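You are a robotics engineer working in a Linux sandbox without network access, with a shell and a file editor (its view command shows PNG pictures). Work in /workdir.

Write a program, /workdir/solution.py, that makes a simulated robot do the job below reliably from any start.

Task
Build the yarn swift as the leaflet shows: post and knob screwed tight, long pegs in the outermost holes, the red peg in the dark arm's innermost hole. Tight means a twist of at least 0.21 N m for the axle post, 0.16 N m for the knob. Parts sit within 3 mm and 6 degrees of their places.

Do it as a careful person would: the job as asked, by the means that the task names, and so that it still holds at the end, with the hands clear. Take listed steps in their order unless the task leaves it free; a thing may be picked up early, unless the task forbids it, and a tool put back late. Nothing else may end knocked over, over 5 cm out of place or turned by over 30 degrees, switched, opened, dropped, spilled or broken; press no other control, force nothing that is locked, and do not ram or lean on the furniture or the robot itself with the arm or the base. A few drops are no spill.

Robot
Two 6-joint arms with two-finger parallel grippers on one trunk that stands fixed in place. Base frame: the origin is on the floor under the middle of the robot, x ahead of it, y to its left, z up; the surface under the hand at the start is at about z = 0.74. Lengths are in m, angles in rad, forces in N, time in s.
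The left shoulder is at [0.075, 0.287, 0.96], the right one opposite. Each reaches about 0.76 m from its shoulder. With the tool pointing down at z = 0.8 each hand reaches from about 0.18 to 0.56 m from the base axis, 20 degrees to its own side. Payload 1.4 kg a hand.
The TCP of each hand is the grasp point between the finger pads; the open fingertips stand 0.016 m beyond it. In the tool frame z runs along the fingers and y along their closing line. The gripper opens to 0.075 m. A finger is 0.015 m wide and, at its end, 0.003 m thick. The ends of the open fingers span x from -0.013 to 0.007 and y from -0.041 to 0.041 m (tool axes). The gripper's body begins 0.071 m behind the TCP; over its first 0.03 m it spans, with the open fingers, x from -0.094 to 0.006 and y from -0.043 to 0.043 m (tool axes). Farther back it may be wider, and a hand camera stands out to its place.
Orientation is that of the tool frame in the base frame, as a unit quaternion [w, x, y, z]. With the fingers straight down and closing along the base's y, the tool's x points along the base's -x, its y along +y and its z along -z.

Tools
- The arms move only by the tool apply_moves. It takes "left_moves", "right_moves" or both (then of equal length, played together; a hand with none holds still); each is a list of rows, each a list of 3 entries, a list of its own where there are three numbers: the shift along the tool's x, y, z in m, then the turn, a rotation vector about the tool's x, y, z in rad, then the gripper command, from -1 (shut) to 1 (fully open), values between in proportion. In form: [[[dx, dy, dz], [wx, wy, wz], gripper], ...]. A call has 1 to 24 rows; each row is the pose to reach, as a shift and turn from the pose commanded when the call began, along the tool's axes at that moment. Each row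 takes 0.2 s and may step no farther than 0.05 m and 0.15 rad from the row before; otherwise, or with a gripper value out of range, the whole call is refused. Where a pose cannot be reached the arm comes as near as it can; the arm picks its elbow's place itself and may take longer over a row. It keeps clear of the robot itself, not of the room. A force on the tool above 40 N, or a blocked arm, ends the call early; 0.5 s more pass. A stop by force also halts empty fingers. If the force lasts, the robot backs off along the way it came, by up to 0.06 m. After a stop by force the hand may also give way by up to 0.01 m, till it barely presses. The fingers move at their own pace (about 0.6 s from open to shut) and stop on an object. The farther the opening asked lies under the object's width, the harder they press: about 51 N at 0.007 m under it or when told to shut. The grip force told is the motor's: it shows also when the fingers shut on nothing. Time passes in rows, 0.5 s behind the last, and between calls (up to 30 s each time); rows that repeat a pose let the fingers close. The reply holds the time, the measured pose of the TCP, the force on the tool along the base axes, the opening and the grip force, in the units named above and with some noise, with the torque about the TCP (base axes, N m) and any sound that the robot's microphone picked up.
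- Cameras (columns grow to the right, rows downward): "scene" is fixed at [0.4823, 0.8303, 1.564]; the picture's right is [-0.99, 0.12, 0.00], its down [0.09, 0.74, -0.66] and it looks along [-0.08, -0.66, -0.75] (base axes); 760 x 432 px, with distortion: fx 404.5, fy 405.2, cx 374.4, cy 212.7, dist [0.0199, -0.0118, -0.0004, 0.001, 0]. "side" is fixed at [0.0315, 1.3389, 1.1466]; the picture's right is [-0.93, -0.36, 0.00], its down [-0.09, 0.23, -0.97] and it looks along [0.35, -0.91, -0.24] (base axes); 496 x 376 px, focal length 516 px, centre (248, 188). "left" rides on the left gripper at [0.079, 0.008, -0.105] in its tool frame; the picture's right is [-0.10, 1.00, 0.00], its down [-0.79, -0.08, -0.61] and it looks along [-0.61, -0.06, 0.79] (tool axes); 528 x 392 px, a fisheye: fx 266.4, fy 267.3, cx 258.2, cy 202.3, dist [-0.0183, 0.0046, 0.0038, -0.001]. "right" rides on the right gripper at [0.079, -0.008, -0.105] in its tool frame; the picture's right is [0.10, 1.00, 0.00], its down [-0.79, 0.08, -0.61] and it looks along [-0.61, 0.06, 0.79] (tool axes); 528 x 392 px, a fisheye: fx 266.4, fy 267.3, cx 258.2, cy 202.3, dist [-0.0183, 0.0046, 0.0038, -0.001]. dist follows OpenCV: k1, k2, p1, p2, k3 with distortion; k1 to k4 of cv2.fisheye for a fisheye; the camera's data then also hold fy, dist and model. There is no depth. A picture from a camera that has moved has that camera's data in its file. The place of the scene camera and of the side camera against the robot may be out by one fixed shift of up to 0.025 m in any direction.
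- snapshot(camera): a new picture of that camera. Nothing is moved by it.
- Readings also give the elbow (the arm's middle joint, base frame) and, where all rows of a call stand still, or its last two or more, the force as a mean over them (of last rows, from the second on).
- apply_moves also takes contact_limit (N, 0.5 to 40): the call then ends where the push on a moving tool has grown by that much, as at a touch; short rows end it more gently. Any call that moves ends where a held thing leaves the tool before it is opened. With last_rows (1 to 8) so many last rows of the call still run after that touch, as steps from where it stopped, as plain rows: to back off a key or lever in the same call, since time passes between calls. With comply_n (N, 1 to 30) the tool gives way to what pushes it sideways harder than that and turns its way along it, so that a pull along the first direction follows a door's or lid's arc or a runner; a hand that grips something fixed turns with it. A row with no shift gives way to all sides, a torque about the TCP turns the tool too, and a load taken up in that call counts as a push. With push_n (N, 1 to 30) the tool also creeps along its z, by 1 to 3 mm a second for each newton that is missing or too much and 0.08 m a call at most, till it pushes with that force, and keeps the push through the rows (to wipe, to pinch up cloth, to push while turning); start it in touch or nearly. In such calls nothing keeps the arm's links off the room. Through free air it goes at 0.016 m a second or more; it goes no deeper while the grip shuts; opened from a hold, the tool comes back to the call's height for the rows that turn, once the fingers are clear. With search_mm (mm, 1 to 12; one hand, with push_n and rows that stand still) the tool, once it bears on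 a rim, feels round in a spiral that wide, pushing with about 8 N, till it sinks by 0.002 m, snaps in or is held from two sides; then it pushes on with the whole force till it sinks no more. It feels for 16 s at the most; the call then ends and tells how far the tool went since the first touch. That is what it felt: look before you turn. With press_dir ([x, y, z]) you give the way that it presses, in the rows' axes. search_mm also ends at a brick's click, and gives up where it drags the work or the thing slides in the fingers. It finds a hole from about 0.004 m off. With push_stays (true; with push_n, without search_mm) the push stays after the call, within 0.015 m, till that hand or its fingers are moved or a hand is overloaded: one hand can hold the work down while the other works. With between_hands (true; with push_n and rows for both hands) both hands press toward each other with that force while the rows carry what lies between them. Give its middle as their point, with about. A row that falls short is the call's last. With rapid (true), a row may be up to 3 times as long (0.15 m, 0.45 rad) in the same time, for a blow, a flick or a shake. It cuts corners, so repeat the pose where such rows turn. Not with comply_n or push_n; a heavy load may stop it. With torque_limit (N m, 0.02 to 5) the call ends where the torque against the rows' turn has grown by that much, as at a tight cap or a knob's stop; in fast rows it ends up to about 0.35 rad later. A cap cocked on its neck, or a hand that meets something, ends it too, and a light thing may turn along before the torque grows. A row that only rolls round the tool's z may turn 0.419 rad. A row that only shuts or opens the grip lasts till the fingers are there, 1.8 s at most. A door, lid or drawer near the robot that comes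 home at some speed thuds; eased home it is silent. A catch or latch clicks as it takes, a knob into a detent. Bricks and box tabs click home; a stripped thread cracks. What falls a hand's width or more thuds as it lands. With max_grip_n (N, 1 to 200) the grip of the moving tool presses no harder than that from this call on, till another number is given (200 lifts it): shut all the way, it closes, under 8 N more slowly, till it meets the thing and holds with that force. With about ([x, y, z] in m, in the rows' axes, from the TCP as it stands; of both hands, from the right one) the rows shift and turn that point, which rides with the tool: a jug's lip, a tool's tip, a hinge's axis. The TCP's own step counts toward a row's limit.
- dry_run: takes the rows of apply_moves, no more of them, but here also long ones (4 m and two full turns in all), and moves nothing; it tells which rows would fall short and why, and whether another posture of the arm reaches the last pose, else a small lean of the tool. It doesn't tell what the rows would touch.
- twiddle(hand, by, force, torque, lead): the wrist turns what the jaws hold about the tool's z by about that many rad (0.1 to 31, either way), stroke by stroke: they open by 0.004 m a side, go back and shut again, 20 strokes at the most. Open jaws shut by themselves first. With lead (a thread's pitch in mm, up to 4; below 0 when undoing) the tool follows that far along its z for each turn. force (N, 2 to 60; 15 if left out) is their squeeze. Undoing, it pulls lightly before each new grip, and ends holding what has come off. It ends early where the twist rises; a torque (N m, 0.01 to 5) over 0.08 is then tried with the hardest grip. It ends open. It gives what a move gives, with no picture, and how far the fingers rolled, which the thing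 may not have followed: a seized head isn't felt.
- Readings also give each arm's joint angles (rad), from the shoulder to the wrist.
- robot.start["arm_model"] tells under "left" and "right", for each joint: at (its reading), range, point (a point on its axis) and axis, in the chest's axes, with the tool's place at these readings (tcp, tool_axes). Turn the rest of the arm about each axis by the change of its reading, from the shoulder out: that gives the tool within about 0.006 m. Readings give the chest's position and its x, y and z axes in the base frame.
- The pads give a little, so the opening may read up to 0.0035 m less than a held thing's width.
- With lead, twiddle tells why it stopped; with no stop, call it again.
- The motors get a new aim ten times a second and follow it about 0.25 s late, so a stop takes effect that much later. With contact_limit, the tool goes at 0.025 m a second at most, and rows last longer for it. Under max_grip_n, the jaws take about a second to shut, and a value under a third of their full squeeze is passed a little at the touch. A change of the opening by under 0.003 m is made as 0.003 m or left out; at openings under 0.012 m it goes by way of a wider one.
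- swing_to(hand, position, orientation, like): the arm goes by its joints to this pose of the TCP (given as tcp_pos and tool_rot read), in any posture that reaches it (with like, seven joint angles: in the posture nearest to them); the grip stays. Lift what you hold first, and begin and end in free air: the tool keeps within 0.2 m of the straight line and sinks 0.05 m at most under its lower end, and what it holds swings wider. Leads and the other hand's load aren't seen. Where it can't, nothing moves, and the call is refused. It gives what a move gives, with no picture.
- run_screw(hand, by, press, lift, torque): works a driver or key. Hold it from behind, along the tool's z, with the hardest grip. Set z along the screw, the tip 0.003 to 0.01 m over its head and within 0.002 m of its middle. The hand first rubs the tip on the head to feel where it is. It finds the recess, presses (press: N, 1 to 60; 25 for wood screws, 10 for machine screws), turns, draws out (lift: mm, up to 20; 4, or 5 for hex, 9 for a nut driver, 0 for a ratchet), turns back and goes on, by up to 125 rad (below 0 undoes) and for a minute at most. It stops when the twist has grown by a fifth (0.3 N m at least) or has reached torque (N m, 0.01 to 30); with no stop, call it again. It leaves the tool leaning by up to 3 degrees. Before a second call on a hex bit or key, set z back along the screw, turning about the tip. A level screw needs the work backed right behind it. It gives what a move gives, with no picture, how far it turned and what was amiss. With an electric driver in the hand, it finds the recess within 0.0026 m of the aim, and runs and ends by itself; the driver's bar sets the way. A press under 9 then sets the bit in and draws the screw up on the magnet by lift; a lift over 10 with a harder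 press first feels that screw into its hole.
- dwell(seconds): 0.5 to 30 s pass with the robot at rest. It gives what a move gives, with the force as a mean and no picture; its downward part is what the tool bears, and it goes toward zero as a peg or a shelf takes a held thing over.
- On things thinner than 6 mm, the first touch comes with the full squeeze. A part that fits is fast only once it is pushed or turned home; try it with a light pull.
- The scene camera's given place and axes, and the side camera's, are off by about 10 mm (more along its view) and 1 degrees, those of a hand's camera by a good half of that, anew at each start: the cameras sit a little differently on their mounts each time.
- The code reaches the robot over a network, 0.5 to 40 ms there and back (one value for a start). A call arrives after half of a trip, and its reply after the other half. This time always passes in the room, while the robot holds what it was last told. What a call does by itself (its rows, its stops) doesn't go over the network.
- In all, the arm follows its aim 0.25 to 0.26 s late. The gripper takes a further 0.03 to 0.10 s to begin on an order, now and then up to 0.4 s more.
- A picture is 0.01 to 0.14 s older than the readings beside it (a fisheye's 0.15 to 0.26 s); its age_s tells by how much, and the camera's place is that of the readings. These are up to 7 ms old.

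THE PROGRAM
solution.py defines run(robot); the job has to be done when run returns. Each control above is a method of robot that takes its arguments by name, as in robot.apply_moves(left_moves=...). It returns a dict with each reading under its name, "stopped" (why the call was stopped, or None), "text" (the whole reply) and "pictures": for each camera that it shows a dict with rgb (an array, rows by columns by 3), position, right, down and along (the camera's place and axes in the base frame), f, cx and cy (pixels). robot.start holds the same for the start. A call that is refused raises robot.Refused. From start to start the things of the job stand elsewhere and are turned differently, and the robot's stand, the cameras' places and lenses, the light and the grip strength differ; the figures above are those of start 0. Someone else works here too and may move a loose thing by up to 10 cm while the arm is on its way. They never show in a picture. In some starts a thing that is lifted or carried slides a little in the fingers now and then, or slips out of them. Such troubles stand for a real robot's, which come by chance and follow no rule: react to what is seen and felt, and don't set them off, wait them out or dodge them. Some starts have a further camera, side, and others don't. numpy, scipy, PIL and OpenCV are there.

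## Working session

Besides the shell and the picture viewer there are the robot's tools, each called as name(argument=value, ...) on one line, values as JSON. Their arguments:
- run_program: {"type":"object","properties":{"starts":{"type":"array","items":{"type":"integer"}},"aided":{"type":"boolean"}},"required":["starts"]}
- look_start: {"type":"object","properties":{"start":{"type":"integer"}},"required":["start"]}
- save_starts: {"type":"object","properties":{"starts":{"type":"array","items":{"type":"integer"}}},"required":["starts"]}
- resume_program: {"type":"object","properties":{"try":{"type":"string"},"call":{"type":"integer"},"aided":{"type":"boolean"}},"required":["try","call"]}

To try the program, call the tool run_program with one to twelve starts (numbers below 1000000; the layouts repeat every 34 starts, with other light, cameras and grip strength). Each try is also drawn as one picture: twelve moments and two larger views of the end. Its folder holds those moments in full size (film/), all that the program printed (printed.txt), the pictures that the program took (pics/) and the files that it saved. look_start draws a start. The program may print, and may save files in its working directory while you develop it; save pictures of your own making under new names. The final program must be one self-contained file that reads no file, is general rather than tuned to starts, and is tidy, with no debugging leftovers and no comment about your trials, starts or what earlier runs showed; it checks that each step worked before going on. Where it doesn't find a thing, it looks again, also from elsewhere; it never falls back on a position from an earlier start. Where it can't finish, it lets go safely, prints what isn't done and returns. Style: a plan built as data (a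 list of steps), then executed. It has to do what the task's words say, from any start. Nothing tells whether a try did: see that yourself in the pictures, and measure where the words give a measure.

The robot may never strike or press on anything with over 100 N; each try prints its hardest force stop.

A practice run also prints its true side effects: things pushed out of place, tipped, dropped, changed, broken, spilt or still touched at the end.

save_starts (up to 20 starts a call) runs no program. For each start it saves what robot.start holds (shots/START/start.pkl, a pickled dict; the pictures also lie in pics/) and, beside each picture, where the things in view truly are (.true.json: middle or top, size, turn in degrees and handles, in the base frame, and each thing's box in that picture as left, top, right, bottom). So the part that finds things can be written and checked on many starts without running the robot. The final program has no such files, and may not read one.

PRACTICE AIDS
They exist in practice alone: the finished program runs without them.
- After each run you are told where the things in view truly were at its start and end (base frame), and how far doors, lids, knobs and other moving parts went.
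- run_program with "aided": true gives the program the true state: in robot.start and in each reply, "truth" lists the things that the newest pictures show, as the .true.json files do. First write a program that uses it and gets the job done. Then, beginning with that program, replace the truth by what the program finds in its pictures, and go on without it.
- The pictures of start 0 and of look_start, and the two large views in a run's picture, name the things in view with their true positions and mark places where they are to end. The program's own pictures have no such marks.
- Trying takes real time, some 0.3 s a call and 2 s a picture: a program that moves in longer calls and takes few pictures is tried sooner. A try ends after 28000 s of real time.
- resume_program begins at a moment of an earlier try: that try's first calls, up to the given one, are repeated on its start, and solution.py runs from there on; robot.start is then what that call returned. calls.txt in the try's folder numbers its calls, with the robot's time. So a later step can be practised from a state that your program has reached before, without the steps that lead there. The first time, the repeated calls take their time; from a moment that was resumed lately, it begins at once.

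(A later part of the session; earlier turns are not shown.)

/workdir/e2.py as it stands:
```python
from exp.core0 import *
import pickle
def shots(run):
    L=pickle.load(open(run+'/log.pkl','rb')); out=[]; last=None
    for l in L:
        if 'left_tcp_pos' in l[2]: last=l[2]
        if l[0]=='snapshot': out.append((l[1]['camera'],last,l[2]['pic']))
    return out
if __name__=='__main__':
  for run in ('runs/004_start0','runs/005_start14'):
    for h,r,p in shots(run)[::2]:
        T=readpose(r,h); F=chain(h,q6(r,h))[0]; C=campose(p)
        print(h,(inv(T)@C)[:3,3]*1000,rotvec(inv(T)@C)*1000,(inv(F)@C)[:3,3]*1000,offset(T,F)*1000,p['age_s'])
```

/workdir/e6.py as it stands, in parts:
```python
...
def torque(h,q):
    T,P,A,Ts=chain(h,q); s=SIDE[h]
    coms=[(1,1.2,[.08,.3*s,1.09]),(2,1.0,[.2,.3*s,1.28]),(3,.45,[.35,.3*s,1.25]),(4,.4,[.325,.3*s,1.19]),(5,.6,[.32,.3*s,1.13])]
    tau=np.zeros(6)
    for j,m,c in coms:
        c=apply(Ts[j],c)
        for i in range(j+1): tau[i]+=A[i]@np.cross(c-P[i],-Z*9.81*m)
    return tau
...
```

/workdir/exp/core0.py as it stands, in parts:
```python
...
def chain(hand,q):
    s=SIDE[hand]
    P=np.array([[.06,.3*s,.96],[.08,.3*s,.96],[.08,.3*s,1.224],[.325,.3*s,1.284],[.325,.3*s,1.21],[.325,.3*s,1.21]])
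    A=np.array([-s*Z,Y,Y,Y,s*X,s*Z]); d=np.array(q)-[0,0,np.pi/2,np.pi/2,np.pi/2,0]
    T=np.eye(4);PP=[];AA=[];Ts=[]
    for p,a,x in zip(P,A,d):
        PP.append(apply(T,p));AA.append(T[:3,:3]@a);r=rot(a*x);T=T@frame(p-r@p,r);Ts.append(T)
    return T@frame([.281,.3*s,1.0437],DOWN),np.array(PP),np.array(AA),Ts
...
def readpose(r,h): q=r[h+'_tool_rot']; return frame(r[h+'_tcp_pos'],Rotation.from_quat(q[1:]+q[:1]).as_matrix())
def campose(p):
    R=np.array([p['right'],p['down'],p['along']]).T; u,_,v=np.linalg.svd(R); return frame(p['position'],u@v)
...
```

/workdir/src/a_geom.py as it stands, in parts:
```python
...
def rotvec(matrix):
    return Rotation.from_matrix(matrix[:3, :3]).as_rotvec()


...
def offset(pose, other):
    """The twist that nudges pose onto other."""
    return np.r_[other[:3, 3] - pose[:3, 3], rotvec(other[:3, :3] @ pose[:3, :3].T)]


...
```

View /workdir/v/lay0.png

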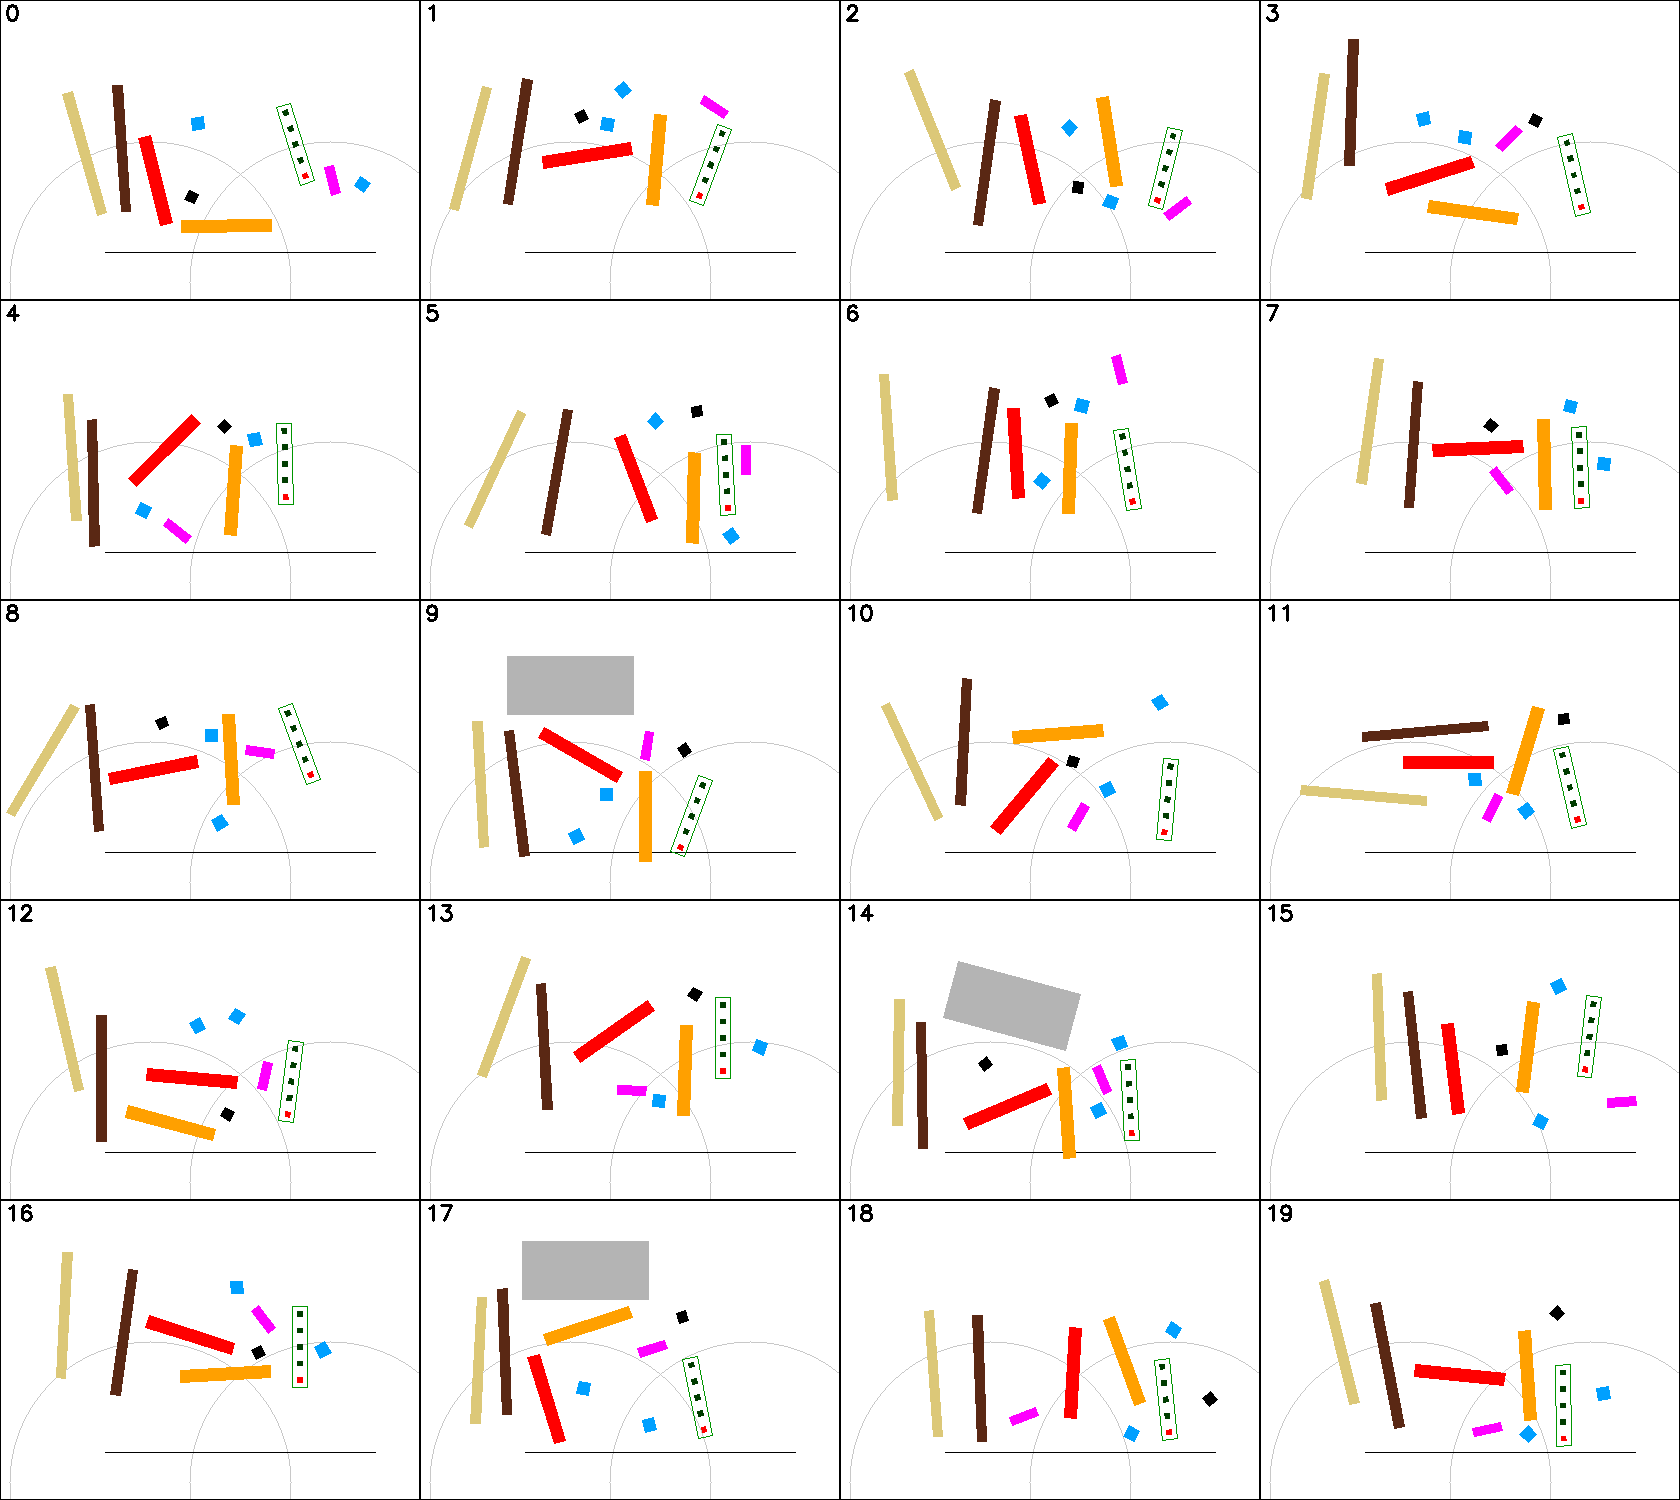

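View /workdir/v/lay1.png

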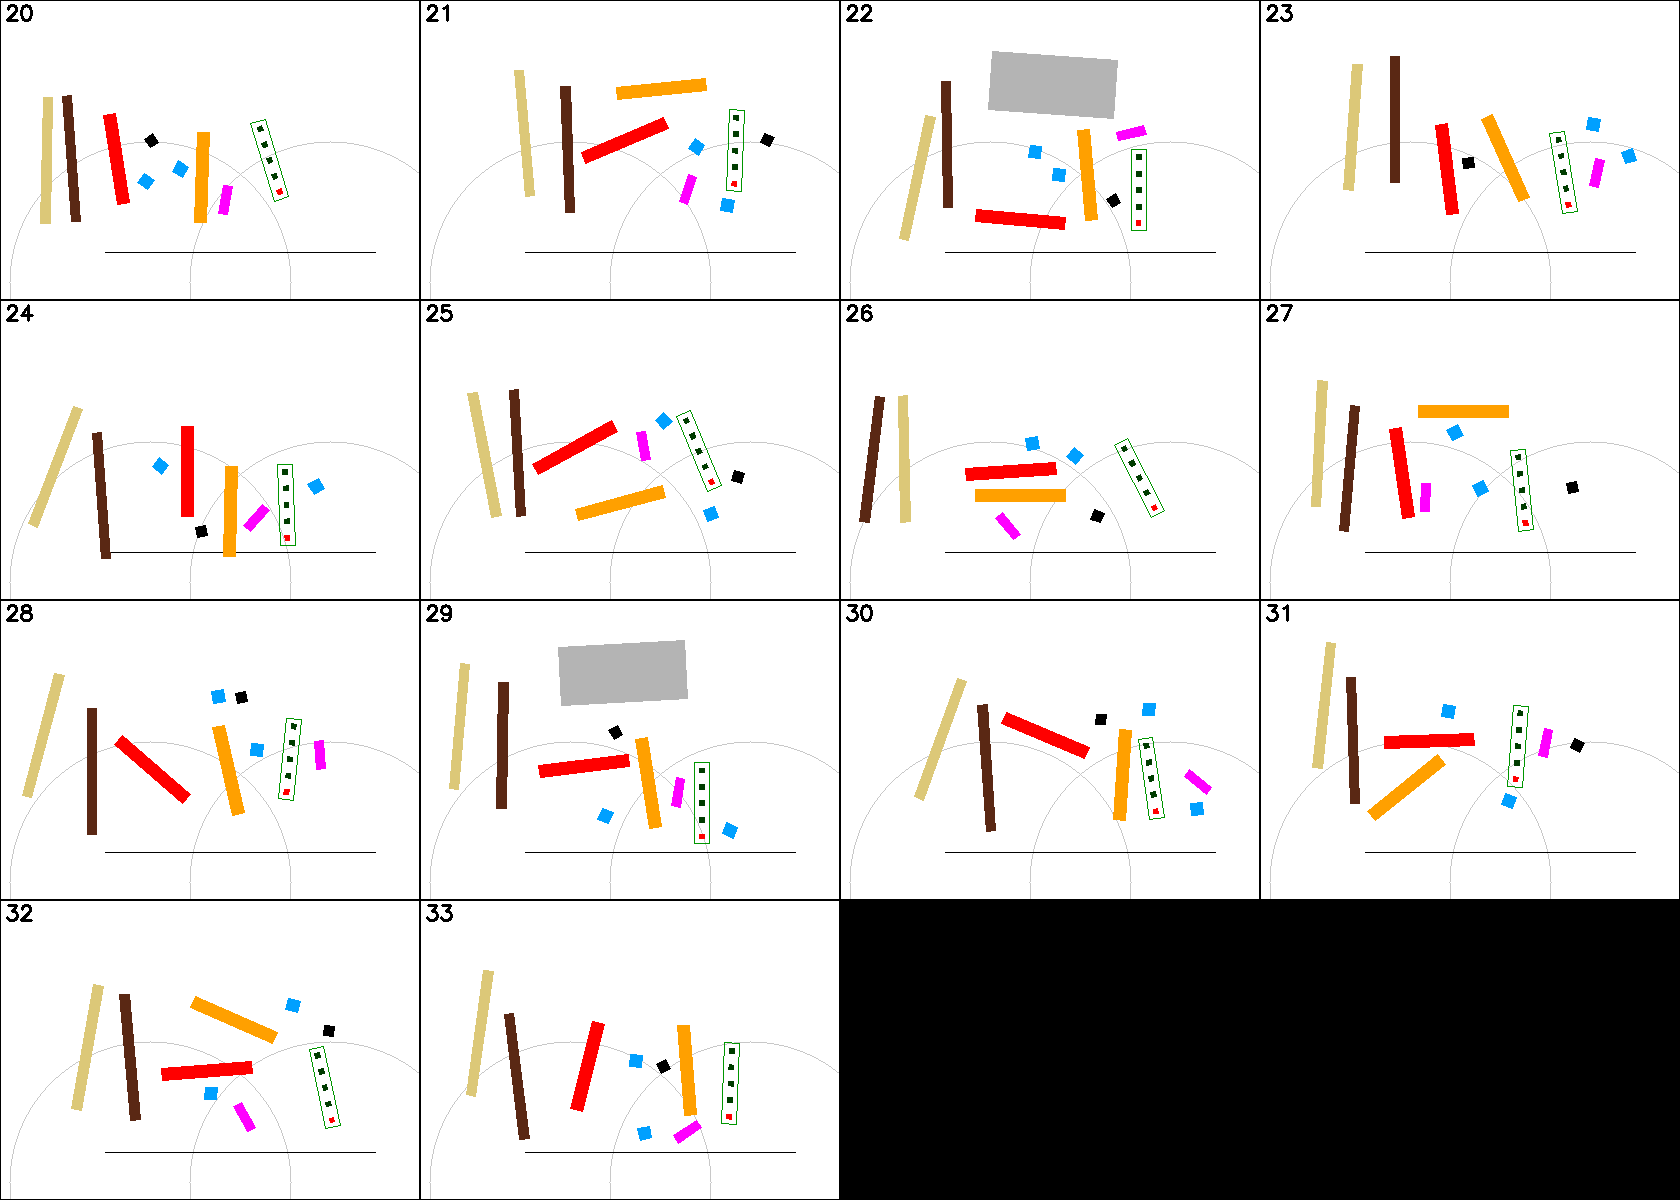

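```bash
cd /workdir && python3 - <<'E'
import pickle,numpy as np
from e2 import shots
from exp.core0 import *
from e6 import nominal
S=shots('runs/008_start0')
h,r,p=S[5]
print({k:v for k,v in p.items() if k!='rgb'}); print({k:v for k,v in r.items() if k.startswith(h)})
for hand in SIDE:
    A=np.array([np.r_[(inv(readpose(r,h))@campose(p))[:3,3],rotvec(inv(readpose(r,h))@campose(p))] for h,r,p in S if h==hand])
    B=np.array([np.r_[(inv(chain(h,q6(r,h))[0])@campose(p))[:3,3],rotvec(inv(chain(h,q6(r,h))[0])@campose(p))] for h,r,p in S if h==hand])
    C=np.array([offset(readpose(r,h),chain(h,q6(r,h))[0]) for h,r,p in S if h==hand])
    print(np.round(A.mean(0),5).tolist(),A.std(0)*1000);print(np.round(B.mean(0),5).tolist(),B.std(0)*1000); print(C.mean(0)*1000,C.std(0)*1000)
E
ls pics v | head -60
```

```text
{'position': array([0.238, 0.306, 1.056]), 'right': array([ 0.098,  0.995, -0.011]), 'down': array([ 0.869, -0.08 ,  0.489]), 'along': array([ 0.486, -0.057, -0.872]), 'f': 266.4, 'cx': 258.2, 'cy': 202.3, 'fy': 267.3, 'dist': array([-0.018,  0.005,  0.004, -0.001]), 'model': 'fisheye', 'age_s': 0.204}
{'left_tcp_pos': [0.301, 0.2996, 0.9396], 'left_tool_rot': [-0.073, -0.001, 0.997, 0.002], 'left_contact_force': [0.9, -0.7, 0.6], 'left_mean force': [0.73, 0.05, 0.22], 'left_moment': [0.01, 0.01, 0.01], 'left_finger_gap': 0.075, 'left_gripper_force': 0.1, 'left_joint angles': [0.003, 0.199, 0.0, 1.803, 1.286, 1.574, 0.003], 'left_elbow': [0.132, 0.3001, 1.2189], "left joints allow a turn about the tool's z of": [2.094, -2.094]}
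[0.07921, 0.00725, -0.10537, -0.49529, -0.54807, 1.60287] [0.478 0.345 0.209 1.074 0.987 0.948]
[0.07926, 0.00721, -0.10536, -0.49538, -0.54783, 1.60283] [0.481 0.342 0.239 1.014 1.087 0.832]
[ 0.023 -0.024  0.016 -0.234 -0.224 -0.17 ] [0.24  0.27  0.282 0.97  1.081 1.276]
[0.07915, -0.00762, -0.1046, -0.53258, -0.48436, 1.41674] [0.214 0.204 0.141 1.014 1.005 0.928]
[0.07914, -0.00762, -0.1046, -0.5327, -0.48408, 1.41672] [0.256 0.24  0.202 1.215 1.089 0.983]
[-0.008  0.003 -0.006  0.034 -0.06  -0.115] [0.254 0.248 0.298 1.077 1.134 1.202]
pics:

v:
a.png
b.png
ba0.pkl
ba2.pkl
ba7.pkl
fingers.pkl
lay0.png
lay1.png
leaf.png
o0
o2
o7
scenes0.png
scenes1.png
scenes2.png
```

```bash
cd /workdir && cat > src/a_geom.py <<'E'
"""Builds the yarn swift with two arms, guided by the cameras on the hands.

One Kalman filter holds the poses of all parts and the calibration of both arms; every
picture corrects it by the edges of the parts. A sampling planner chooses hands, grasps,
places to regrasp and paths. The job itself is the list of steps at the end of the file.
"""
import math
from collections import namedtuple

import cv2
import numpy as np
from scipy import linalg, ndimage
from scipy.spatial.transform import Rotation


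class Trouble(Exception):
    """Something didn't go as planned; the step may be tried again."""


# ---------------------------------------------------------------- geometry

X, Y, Z = np.eye(3)
DOWN = np.diag([-1.0, 1.0, -1.0])
PI = math.pi
DEG = PI / 180
MM = 0.001
TABLE = 0.74


def unit(v):
    v = np.asarray(v, float)
    return v / (np.linalg.norm(v, axis=-1, keepdims=True) + 1e-12)


def norm(v):
    return np.linalg.norm(v, axis=-1)


def wrap(angle, period=2 * PI):
    return (angle + period / 2) % period - period / 2


def rot(vector):
    return cv2.Rodrigues(np.asarray(vector, float))[0]


def rotvec(matrix):
    return Rotation.from_matrix(matrix[..., :3, :3]).as_rotvec()


def spins(axis, angles):
    """Rotation matrices about axis 0, 1 or 2, for any number of angles."""
    a, b = (axis + 1) % 3, (axis + 2) % 3
    matrix = np.zeros(np.shape(angles) + (3, 3))
    matrix[..., axis, axis] = 1
    matrix[..., a, a] = matrix[..., b, b] = np.cos(angles)
    matrix[..., b, a] = np.sin(angles)
    matrix[..., a, b] = -np.sin(angles)
    return matrix


def frame(position=(0, 0, 0), axes=np.eye(3)):
    pose = np.zeros(np.broadcast_shapes(np.shape(position)[:-1], axes.shape[:-2]) + (4, 4))
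    pose[..., :3, :3], pose[..., :3, 3], pose[..., 3, 3] = axes, position, 1
    return pose


def inv(pose):
    back = pose[..., :3, :3].swapaxes(-1, -2)
    return frame(-(back @ pose[..., :3, 3:])[..., 0], back)


def apply(pose, points):
    points = np.asarray(points, float)
    if points.ndim == 1:
        return pose[..., :3, :3] @ points + pose[..., :3, 3]
    return points @ pose[..., :3, :3].swapaxes(-1, -2) + pose[..., None, :3, 3]


def heading(pose):
    return math.atan2(pose[1, 0], pose[0, 0])


def lean(pose):
    """Angle between a frame's z axis and the vertical."""
    return math.acos(np.clip(pose[2, 2], -1, 1))


def nudge(pose, twist):
    """Shift a frame and turn it about its own origin, both along the outer axes."""
    return frame(pose[:3, 3] + twist[:3], rot(twist[3:]) @ pose[:3, :3])


def offset(pose, other):
    """The twist that nudges pose onto other."""
    return np.r_[other[:3, 3] - pose[:3, 3], rotvec(other[:3, :3] @ pose[:3, :3].T)]


def shifted(pose, shift):
    return frame(pose[..., :3, 3] + shift, pose[..., :3, :3])


def turned(pose, point, vector):
    """Turn a frame about a point."""
    turn = rot(vector)
    return frame(point + turn @ (pose[:3, 3] - point), turn @ pose[:3, :3])


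def carry(source, target):
    """Matrix that restates a twist about one point as a twist about another."""
    x, y, z = np.asarray(target) - source
    matrix = np.eye(6)
    matrix[:3, 3:] = [[0, z, -y], [-z, 0, x], [y, -x, 0]]
    return matrix


def both(pose):
    """Matrix that takes a twist from a frame's own axes to the outer ones."""
    return np.kron(np.eye(2), pose[:3, :3])


def tool_axes(yaw, tilt=0.0, roll=0.0):
    """Fingers down, swung forward by tilt toward the heading yaw, then rolled."""
    return spins(2, yaw) @ spins(1, -np.asarray(tilt)) @ DOWN @ spins(2, roll)


def strung(start, end, spacing):
    count = max(2, 1 + math.ceil(norm(np.subtract(end, start)) / spacing))
    return np.linspace(start, end, count)


def distance_to(points, solid):
    """Signed distance to an upright box with rounded corners: centre, half sizes, radius."""
    beyond = np.abs(points - solid[:3]) - solid[3:6]
    x, y = beyond[..., 0] + solid[6], beyond[..., 1] + solid[6]
    side = np.hypot(np.maximum(x, 0), np.maximum(y, 0)) + np.minimum(np.maximum(x, y), 0) - solid[6]
    top = beyond[..., 2]
    return np.hypot(np.maximum(side, 0), np.maximum(top, 0)) + np.minimum(np.maximum(side, top), 0)
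E
cat > src/b_arm.py <<'E'


# ---------------------------------------------------------------- the robot's build

SIDES = {"left": 1, "right": -1}
UPPER_ARM, FOREARM, CRANK = 0.264, math.hypot(0.245, 0.06), math.atan2(0.06, 0.245)
WRIST_DROP = 0.074
WRIST_TO_TCP = np.array([0.044, 0, 0.1663])
LOWEST = np.array([-2.583, -1.536, 0.035, -1.536, 0.035, -2.059])
HIGHEST = np.array([3.019, 2.059, 3.054, 1.536, 3.107, 2.059])
FULL_GAP = 0.075
SHELF = np.array([-0.04, 0, 0.8275, 0.2, 0.45, 0.0275, 0])
MOUNTS = {
    1: frame((0.0793, 0.008, -0.105), rot([-0.4964, -0.5476, 1.6013])),
    -1: frame((0.0793, -0.008, -0.105), rot([-0.5335, -0.4841, 1.4150])),
}
# Outline of the two fingers as a hand's camera sees it: x, distance behind the pad, z.
FINGER_OUTLINES = MM * np.array([
    [[-79.9, 4.17, -68.2], [-17.5, -0.13, 0.33], [-4.33, -0.23, 14.64], [7.66, 0.87, 16.46],
     [6.54, 7.13, -12.78], [6.47, 24.38, -53.98], [6.1, 25.15, -62.8]],
    [[-65.8, 3.33, -52.4], [-12.8, -0.1, 6.02], [1.98, -0.08, 16.02], [6.48, 2.2, 16.09],
     [6.18, 7.61, -12.46], [5.66, 23.65, -50.02], [4.05, 24.89, -67.3]]])
# Balls that fill a finger (y counts from its pad) and the rest of a hand: x, y, z, radius.
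FINGER_BALLS = MM * np.array(
    [(x, y, z, r) for xs, y, z, r in [
        ((-2, 4), 1.5, 13.5, 3), ((-10, 2), 2.5, 4, 4), ((-20, -9, 2), 3, -8, 5),
        ((-34, -17, -1), 6, -25, 7), ((-48, -26, -4), 10, -42, 10),
        ((-63, -35, -7), 13, -60, 13)] for x in xs])
BODY_BALLS = MM * np.array(
    [(x, y, -87, 18) for x in (-78, -44, -10) for y in (-28, 0, 28)]
    + [(-44, 0, -125, 40), (-44, 0, -166, 40), (-85, 0, -166, 35),
       (15, 0, -125, 18), (50, 0, -125, 18), (88, 0, -117, 23)])
# Balls along the links: from which joint, how far toward the next, radius.
LINK_BALLS = [(3, 0, 0.045), (2, 0.75, 0.04), (2, 0.5, 0.045), (2, 0.25, 0.05), (2, 0, 0.05),
              (1, 0.7, 0.045), (1, 0.35, 0.045), (1, 0, 0.055), (0, 0, 0.055)]
# Masses of the links, placed in the same way.
LINK_MASSES = [(1, 0.49, 1.2), (2, 0.49, 1.0), (3, 0.3, 0.45), (4, 0, 0.4)]


def forward(side, joints):
    """Tool frames, and points and directions of the six joints' axes, for joint angles."""
    slew, shoulder, elbow, pitch, yaw, roll = np.moveaxis(joints, -1, 0)
    plane = spins(2, -side * slew)
    out = plane[..., 0]

    def link(length, angle):
        return length * (np.sin(angle)[..., None] * out + np.cos(angle)[..., None] * Z)

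    slope = shoulder + elbow + pitch - PI
    root = np.array([0.06, 0.3 * side, 0.96]) + 0 * out
    points = [root - 0.06 * Z, root + 0.02 * out]
    points.append(points[-1] + link(UPPER_ARM, shoulder))
    points.append(points[-1] + link(FOREARM, shoulder + elbow - CRANK))
    points += [points[-1] - link(WRIST_DROP, slope)] * 2
    pitched = plane @ spins(1, slope)
    yawed = pitched @ spins(0, side * (yaw - PI / 2))
    axes = yawed @ spins(2, side * roll) @ DOWN
    ways = [-side * plane[..., 2]] + [plane[..., 1]] * 3
    ways += [side * pitched[..., 0], side * yawed[..., 2]]
    return (frame(points[-1] + axes @ WRIST_TO_TCP, axes),
            np.stack(points, -2), np.stack(ways, -2))


def backward(side, tools):
    """Joint angles for tool frames, and the cosine of the elbow's bend (over 1: too far)."""
    wrist = apply(tools, -WRIST_TO_TCP) - [0.06, 0.3 * side, 0.96]
    bearing = np.arctan2(wrist[..., 1], wrist[..., 0])
    axes = spins(2, -bearing) @ tools[..., :3, :3]
    yaw = np.arcsin(np.clip(axes[..., 1, 2], -1, 1))
    slope = np.arctan2(-axes[..., 0, 2], -axes[..., 2, 2])
    out = norm(wrist[..., :2]) - 0.02 + WRIST_DROP * np.sin(slope)
    up = wrist[..., 2] + WRIST_DROP * np.cos(slope)
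    stretch = (out ** 2 + up ** 2 - UPPER_ARM ** 2 - FOREARM ** 2) / (2 * UPPER_ARM * FOREARM)
    bend = np.arccos(np.clip(stretch, -1, 1))
    shoulder = np.arctan2(out, up) - np.arctan2(FOREARM * np.sin(bend),
                                                UPPER_ARM + FOREARM * np.cos(bend))
    rest = spins(0, -yaw) @ spins(1, -slope) @ axes @ DOWN
    joints = [-side * bearing, shoulder, bend + CRANK, slope + PI - shoulder - bend - CRANK,
              PI / 2 + side * yaw, side * np.arctan2(rest[..., 1, 0], rest[..., 0, 0])]
    return np.stack(joints, -1), stretch


def along_links(points, table):
    return np.stack([points[..., i, :] * (1 - share) + points[..., i + 1, :] * share
                     for i, share, _ in table], -2)


def gravity_torques(side, joints):
    tools, points, ways = forward(side, joints)
    centres = np.concatenate([along_links(points, LINK_MASSES),
                              apply(tools, [[-0.039, 0, -0.086]])], -2)
    weights = 9.81 * np.array([mass for _, _, mass in LINK_MASSES] + [0.6])
    borne = np.arange(5) + 1 >= np.arange(6)[:, None]
    levers = ((centres[..., None, :, :] - points[..., None, :]) * (borne * weights)[..., None]).sum(-2)
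    return (ways * np.cross(levers, -Z)).sum(-1)


def joint_jacobian(side, joints):
    tool, points, ways = forward(side, joints)
    return np.r_[np.cross(ways, tool[:3, 3] - points).T, ways.T]


def hand_balls(gap):
    finger = FINGER_BALLS + [0, gap / 2, 0, 0]
    return np.r_[finger, finger * [1, -1, 1, 1], BODY_BALLS]
E
cat > src/c_shapes.py <<'E'


# ---------------------------------------------------------------- the parts' shapes

EDGE_SPACING = 3 * MM
# Colours against the table's: log blue/red, log green/red and log brightness.
Colour = namedtuple("Colour", "mean spread")
WOOD = Colour((-1.03, -0.44, -0.02), (0.13, 0.08, 0.45))
WALNUT = Colour((-0.8, -0.44, -0.45), (0.13, 0.08, 0.3))
MAPLE = Colour((-0.69, -0.28, 0.42), (0.1, 0.06, 0.35))
WHITE = Colour((-0.42, -0.19, 0.55), (0.1, 0.07, 0.3))
BLACK = Colour((-0.37, -0.18, -0.8), (0.14, 0.1, 0.4))
RED = Colour((-1.55, -1.28, -0.65), (0.35, 0.3, 0.5))
BLUE = Colour((0, 0, -0.1), (0.12, 0.08, 0.5))
UPRIGHT, LYING = np.eye(3), spins(1, PI / 2)


class Shape:
    """Edges to look for and solids to avoid. The origin is the middle of the underside."""

    def __init__(self, colour):
        self.colour = colour
        self.edges, self.flanks, self.solids, self.balls = [], [], [], []

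    def line(self, start, end, face, other_face):
        count = max(2, int(norm(end - start) / EDGE_SPACING))
        for share in (np.arange(count) + 0.5) / count:
            self.edges.append([start + share * (end - start), unit(end - start), face, other_face])

    def ring(self, centre, radius, face, is_hole=False):
        for turn in spins(2, np.linspace(0, 2 * PI, max(14, int(2 * PI * radius / EDGE_SPACING)),
                                         endpoint=False)):
            self.edges.append([centre + radius * turn[:, 0], turn[:, 1], face,
                               face if is_hole else turn[:, 0]])

    def finish(self):
        self.edges, self.solids, self.balls = map(np.array, (self.edges, self.solids, self.balls))

    def seen_from(self, eye):
        """Points on the edges that face the eye, their ways, outward sides and outline flags."""
        points, ways, face, other_face = self.edges.transpose(1, 0, 2)
        first, second = (((eye - points) * n).sum(1) > 0 for n in (face, other_face))
        kept = first | second
        found = [(points[kept], ways[kept], (face + other_face)[kept], (first ^ second)[kept])]
        for radius, low, high in self.flanks:
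            if radius < norm(eye[:2]):
                heights = strung(low * Z, high * Z, EDGE_SPACING)[1:-1]
                for sign in (1, -1):
                    angle = math.atan2(eye[1], eye[0]) + sign * math.acos(radius / norm(eye[:2]))
                    out = spins(2, angle)[:, 0] + 0 * heights
                    found.append((heights + radius * out, Z + 0 * out, out, np.ones(len(out), bool)))
        return [np.concatenate(column) for column in zip(*found)]


def hidden_by(solids, eye, points, slack=0.4 * MM):
    """Which lines of sight pass through one of the solids."""
    ray = points - eye
    ray = np.where(np.abs(ray) < 1e-9, 1e-9, ray)
    hidden = np.zeros(len(points), bool)
    for solid in solids:
        start = eye - solid[:3]
        a, b = (slack - solid[3:6] - start) / ray, (solid[3:6] - slack - start) / ray
        enter, leave = np.minimum(a, b).max(1), np.maximum(a, b).min(1)
        if solid[6]:
            square, cross = (ray[:, :2] ** 2).sum(1), ray[:, :2] @ start[:2]
            root = np.sqrt(np.maximum(
                0, cross ** 2 - square * (start[:2] @ start[:2] - (solid[6] - slack) ** 2)))
            enter = np.maximum(enter, (-cross - root) / square)
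            leave = np.minimum(leave, (-cross + root) / square)
        hidden |= (enter < leave) & (enter < 1) & (leave > 0)
    return hidden


class Bar(Shape):
    """A bar along x with a half-lap notch in its top (1), its underside (-1) or neither."""
    round = False

    def __init__(self, colour, length, width, height, notch=0, holes=(), stud=0.0):
        super().__init__(colour)
        self.length, self.width, self.height = length, width, height
        end, side, middle = length / 2, width / 2, height / 2
        cut = [(side, height), (side, middle), (-side, middle), (-side, height)] if notch else []
        profile = [(-end, 0), (end, 0), (end, height)] + cut + [(-end, height)]
        if notch < 0:
            profile = [(-x, height - z) for x, z in profile]
        corners = np.array([(x, 0, z) for x, z in profile])
        faces = unit(np.cross(Y, np.roll(corners, -1, 0) - corners))
        for i, corner in enumerate(corners):
            self.line(corner - side * Y, corner + side * Y, faces[i - 1], faces[i])
            for way in (Y, -Y):
                self.line(corners[i - 1] + side * way, corner + side * way, faces[i - 1], way)
        for x, radius in holes:
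            self.ring(x * X + (middle if notch > 0 and x == 0 else height) * Z, radius, Z, True)
        self.solids = [(0, 0, middle, end, side, middle, 0)]
        if notch:
            self.solids = [(sign * (end + side) / 2, 0, middle, (end - side) / 2, side, middle, 0)
                           for sign in (1, -1)]
            self.solids.append((0, 0, middle - notch * middle / 2, end, side, middle / 2, 0))
        if stud:
            self.solids.append((0, 0, stud / 2, 4 * MM, 4 * MM, stud / 2, 4 * MM))
        for y in (side - middle, middle - side):
            self.balls += [(x, y, middle, middle) for x in strung([middle - end], [end - middle], 0.02)[:, 0]]
        self.stances = [frame()]
        self.finish()


class Turned(Shape):
    """A part that is round about z: sections of radius, lower end and upper end."""
    round = True

    def __init__(self, colour, sections, hole=0.0, lies=False):
        super().__init__(colour)
        self.height = sections[-1][2]
        self.width = 2 * max(radius for radius, _, _ in sections)
        for radius, low, high in sections:
            self.ring(low * Z, radius, -Z)
            self.ring(high * Z, radius, Z)
            self.flanks.append((radius, low, high))
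            self.solids.append((0, 0, (low + high) / 2, radius, radius, (high - low) / 2, radius))
            size = min(radius, (high - low) / 2)
            rim = spins(2, np.arange(8 if size < radius else 1) * PI / 4)[..., 0] * (radius - size)
            for height in np.unique(strung([low + size], [high - size], 0.012)):
                self.balls += [(x, y, height, size) for x, y, _ in rim]
        if hole:
            self.ring(self.height * Z, hole, Z, True)
        self.stances = [frame()]
        if lies:
            self.stances.append(frame((-self.height / 2, 0, self.width / 2), LYING))
        self.finish()


OUTER_HOLE, INNER_HOLE = 0.19, 0.075
ARM_HOLES = [(0, 4.5 * MM)] + [(sign * x, 5 * MM) for sign in (1, -1) for x in (OUTER_HOLE, 0.16, 0.13)]
BASE = Bar(WOOD, 0.3, 0.04, 0.024, 1, stud=0.036)
FOOT = Bar(WOOD, 0.3, 0.04, 0.024, -1, [(0, 4.5 * MM)])
DARK_ARM = Bar(WALNUT, 0.42, 0.032, 0.02, 1, ARM_HOLES + [(INNER_HOLE, 5 * MM)])
LIGHT_ARM = Bar(MAPLE, 0.42, 0.032, 0.02, -1, ARM_HOLES)
HOLDER = Bar(WOOD, 0.27, 0.05, 0.022)
WASHER = Turned(WHITE, [(0.02, 0, 0.008)], 4.5 * MM)
KNOB = Turned(BLACK, [(0.0167, 0, 0.02)], 4 * MM)
POST = Turned(WOOD, [(0.015, 0, 0.044), (0.004, 0.044, 0.094)], lies=True)
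LONG_PEG = Turned(WOOD, [(0.0045, 0, 0.017), (0.008, 0.017, 0.117)], lies=True)
RED_PEG = Turned(RED, [(0.0045, 0, 0.017), (0.008, 0.017, 0.067)], lies=True)
E
cat > build.py <<'E'
import glob,sys
src=''.join(open(f).read() for f in sorted(glob.glob('/workdir/src/[a-z]_*.py')))
open('/workdir/swift.py','w').write(src)
if 'final' in sys.argv: open('/workdir/solution.py','w').write(src)
E
cp src/a_geom.py /tmp/a_new.py; mkdir -p old; git init -q 2>/dev/null; python3 build.py && python3 - <<'E'
import swift as S, numpy as np, pickle
from swift import *
from e2 import shots
import exp.core0 as c0, e6
np.set_printoptions(precision=4,suppress=True)
for h,r,p in shots('runs/008_start0')[::25]:
    q=c0.q6(r,h); T,P,A=forward(SIDES[h],q); T0,P0,A0,_=c0.chain(h,q)
    print(np.abs(T-T0).max(),np.abs(A-A0).max(),np.abs(backward(SIDES[h],T)[0]-q).max(),gravity_torques(SIDES[h],q),e6.torque(h,q))
E
```

```text
1.6653345369377348e-16 1.6653345369377348e-16 2.220446049250313e-16 [ 0.      6.0503  4.4949 -0.2183 -0.0014  0.0001] [ 0.      6.2508  4.6939 -0.1279 -0.0017  0.0001]
1.6653345369377348e-16 1.6653345369377348e-16 2.220446049250313e-16 [ 0.      6.6507  5.1261  0.4621  0.0231 -0.0089] [ 0.      6.9221  5.3961  0.6122  0.0232 -0.0089]
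2.220446049250313e-16 5.551115123125783e-17 3.3306690738754696e-16 [0.     5.928  5.0643 0.3624 0.0078 0.0007] [0.     6.1843 5.3197 0.5064 0.0099 0.0007]
4.440892098500626e-16 2.220446049250313e-16 1.1102230246251565e-16 [ 0.      5.663   4.6196  0.2683 -0.0343  0.0001] [ 0.      5.9636  4.9192  0.405  -0.0416  0.0001]
3.677613769070831e-16 3.8163916471489756e-16 8.881784197001252e-16 [ 0.      9.3709  4.8122  0.0218  0.006  -0.0002] [ 0.      9.5685  5.0054  0.1371  0.0056 -0.0002]
2.220446049250313e-16 1.1102230246251565e-16 2.220446049250313e-16 [ 0.      3.3814  5.244   0.5168  0.0041 -0.0001] [ 0.      3.6386  5.503   0.671   0.0049 -0.0001]
2.220446049250313e-16 2.220446049250313e-16 4.440892098500626e-16 [ 0.     10.2352  5.3185  0.5181  0.0028 -0.0006] [ 0.     10.4563  5.5349  0.6723  0.0031 -0.0006]
```

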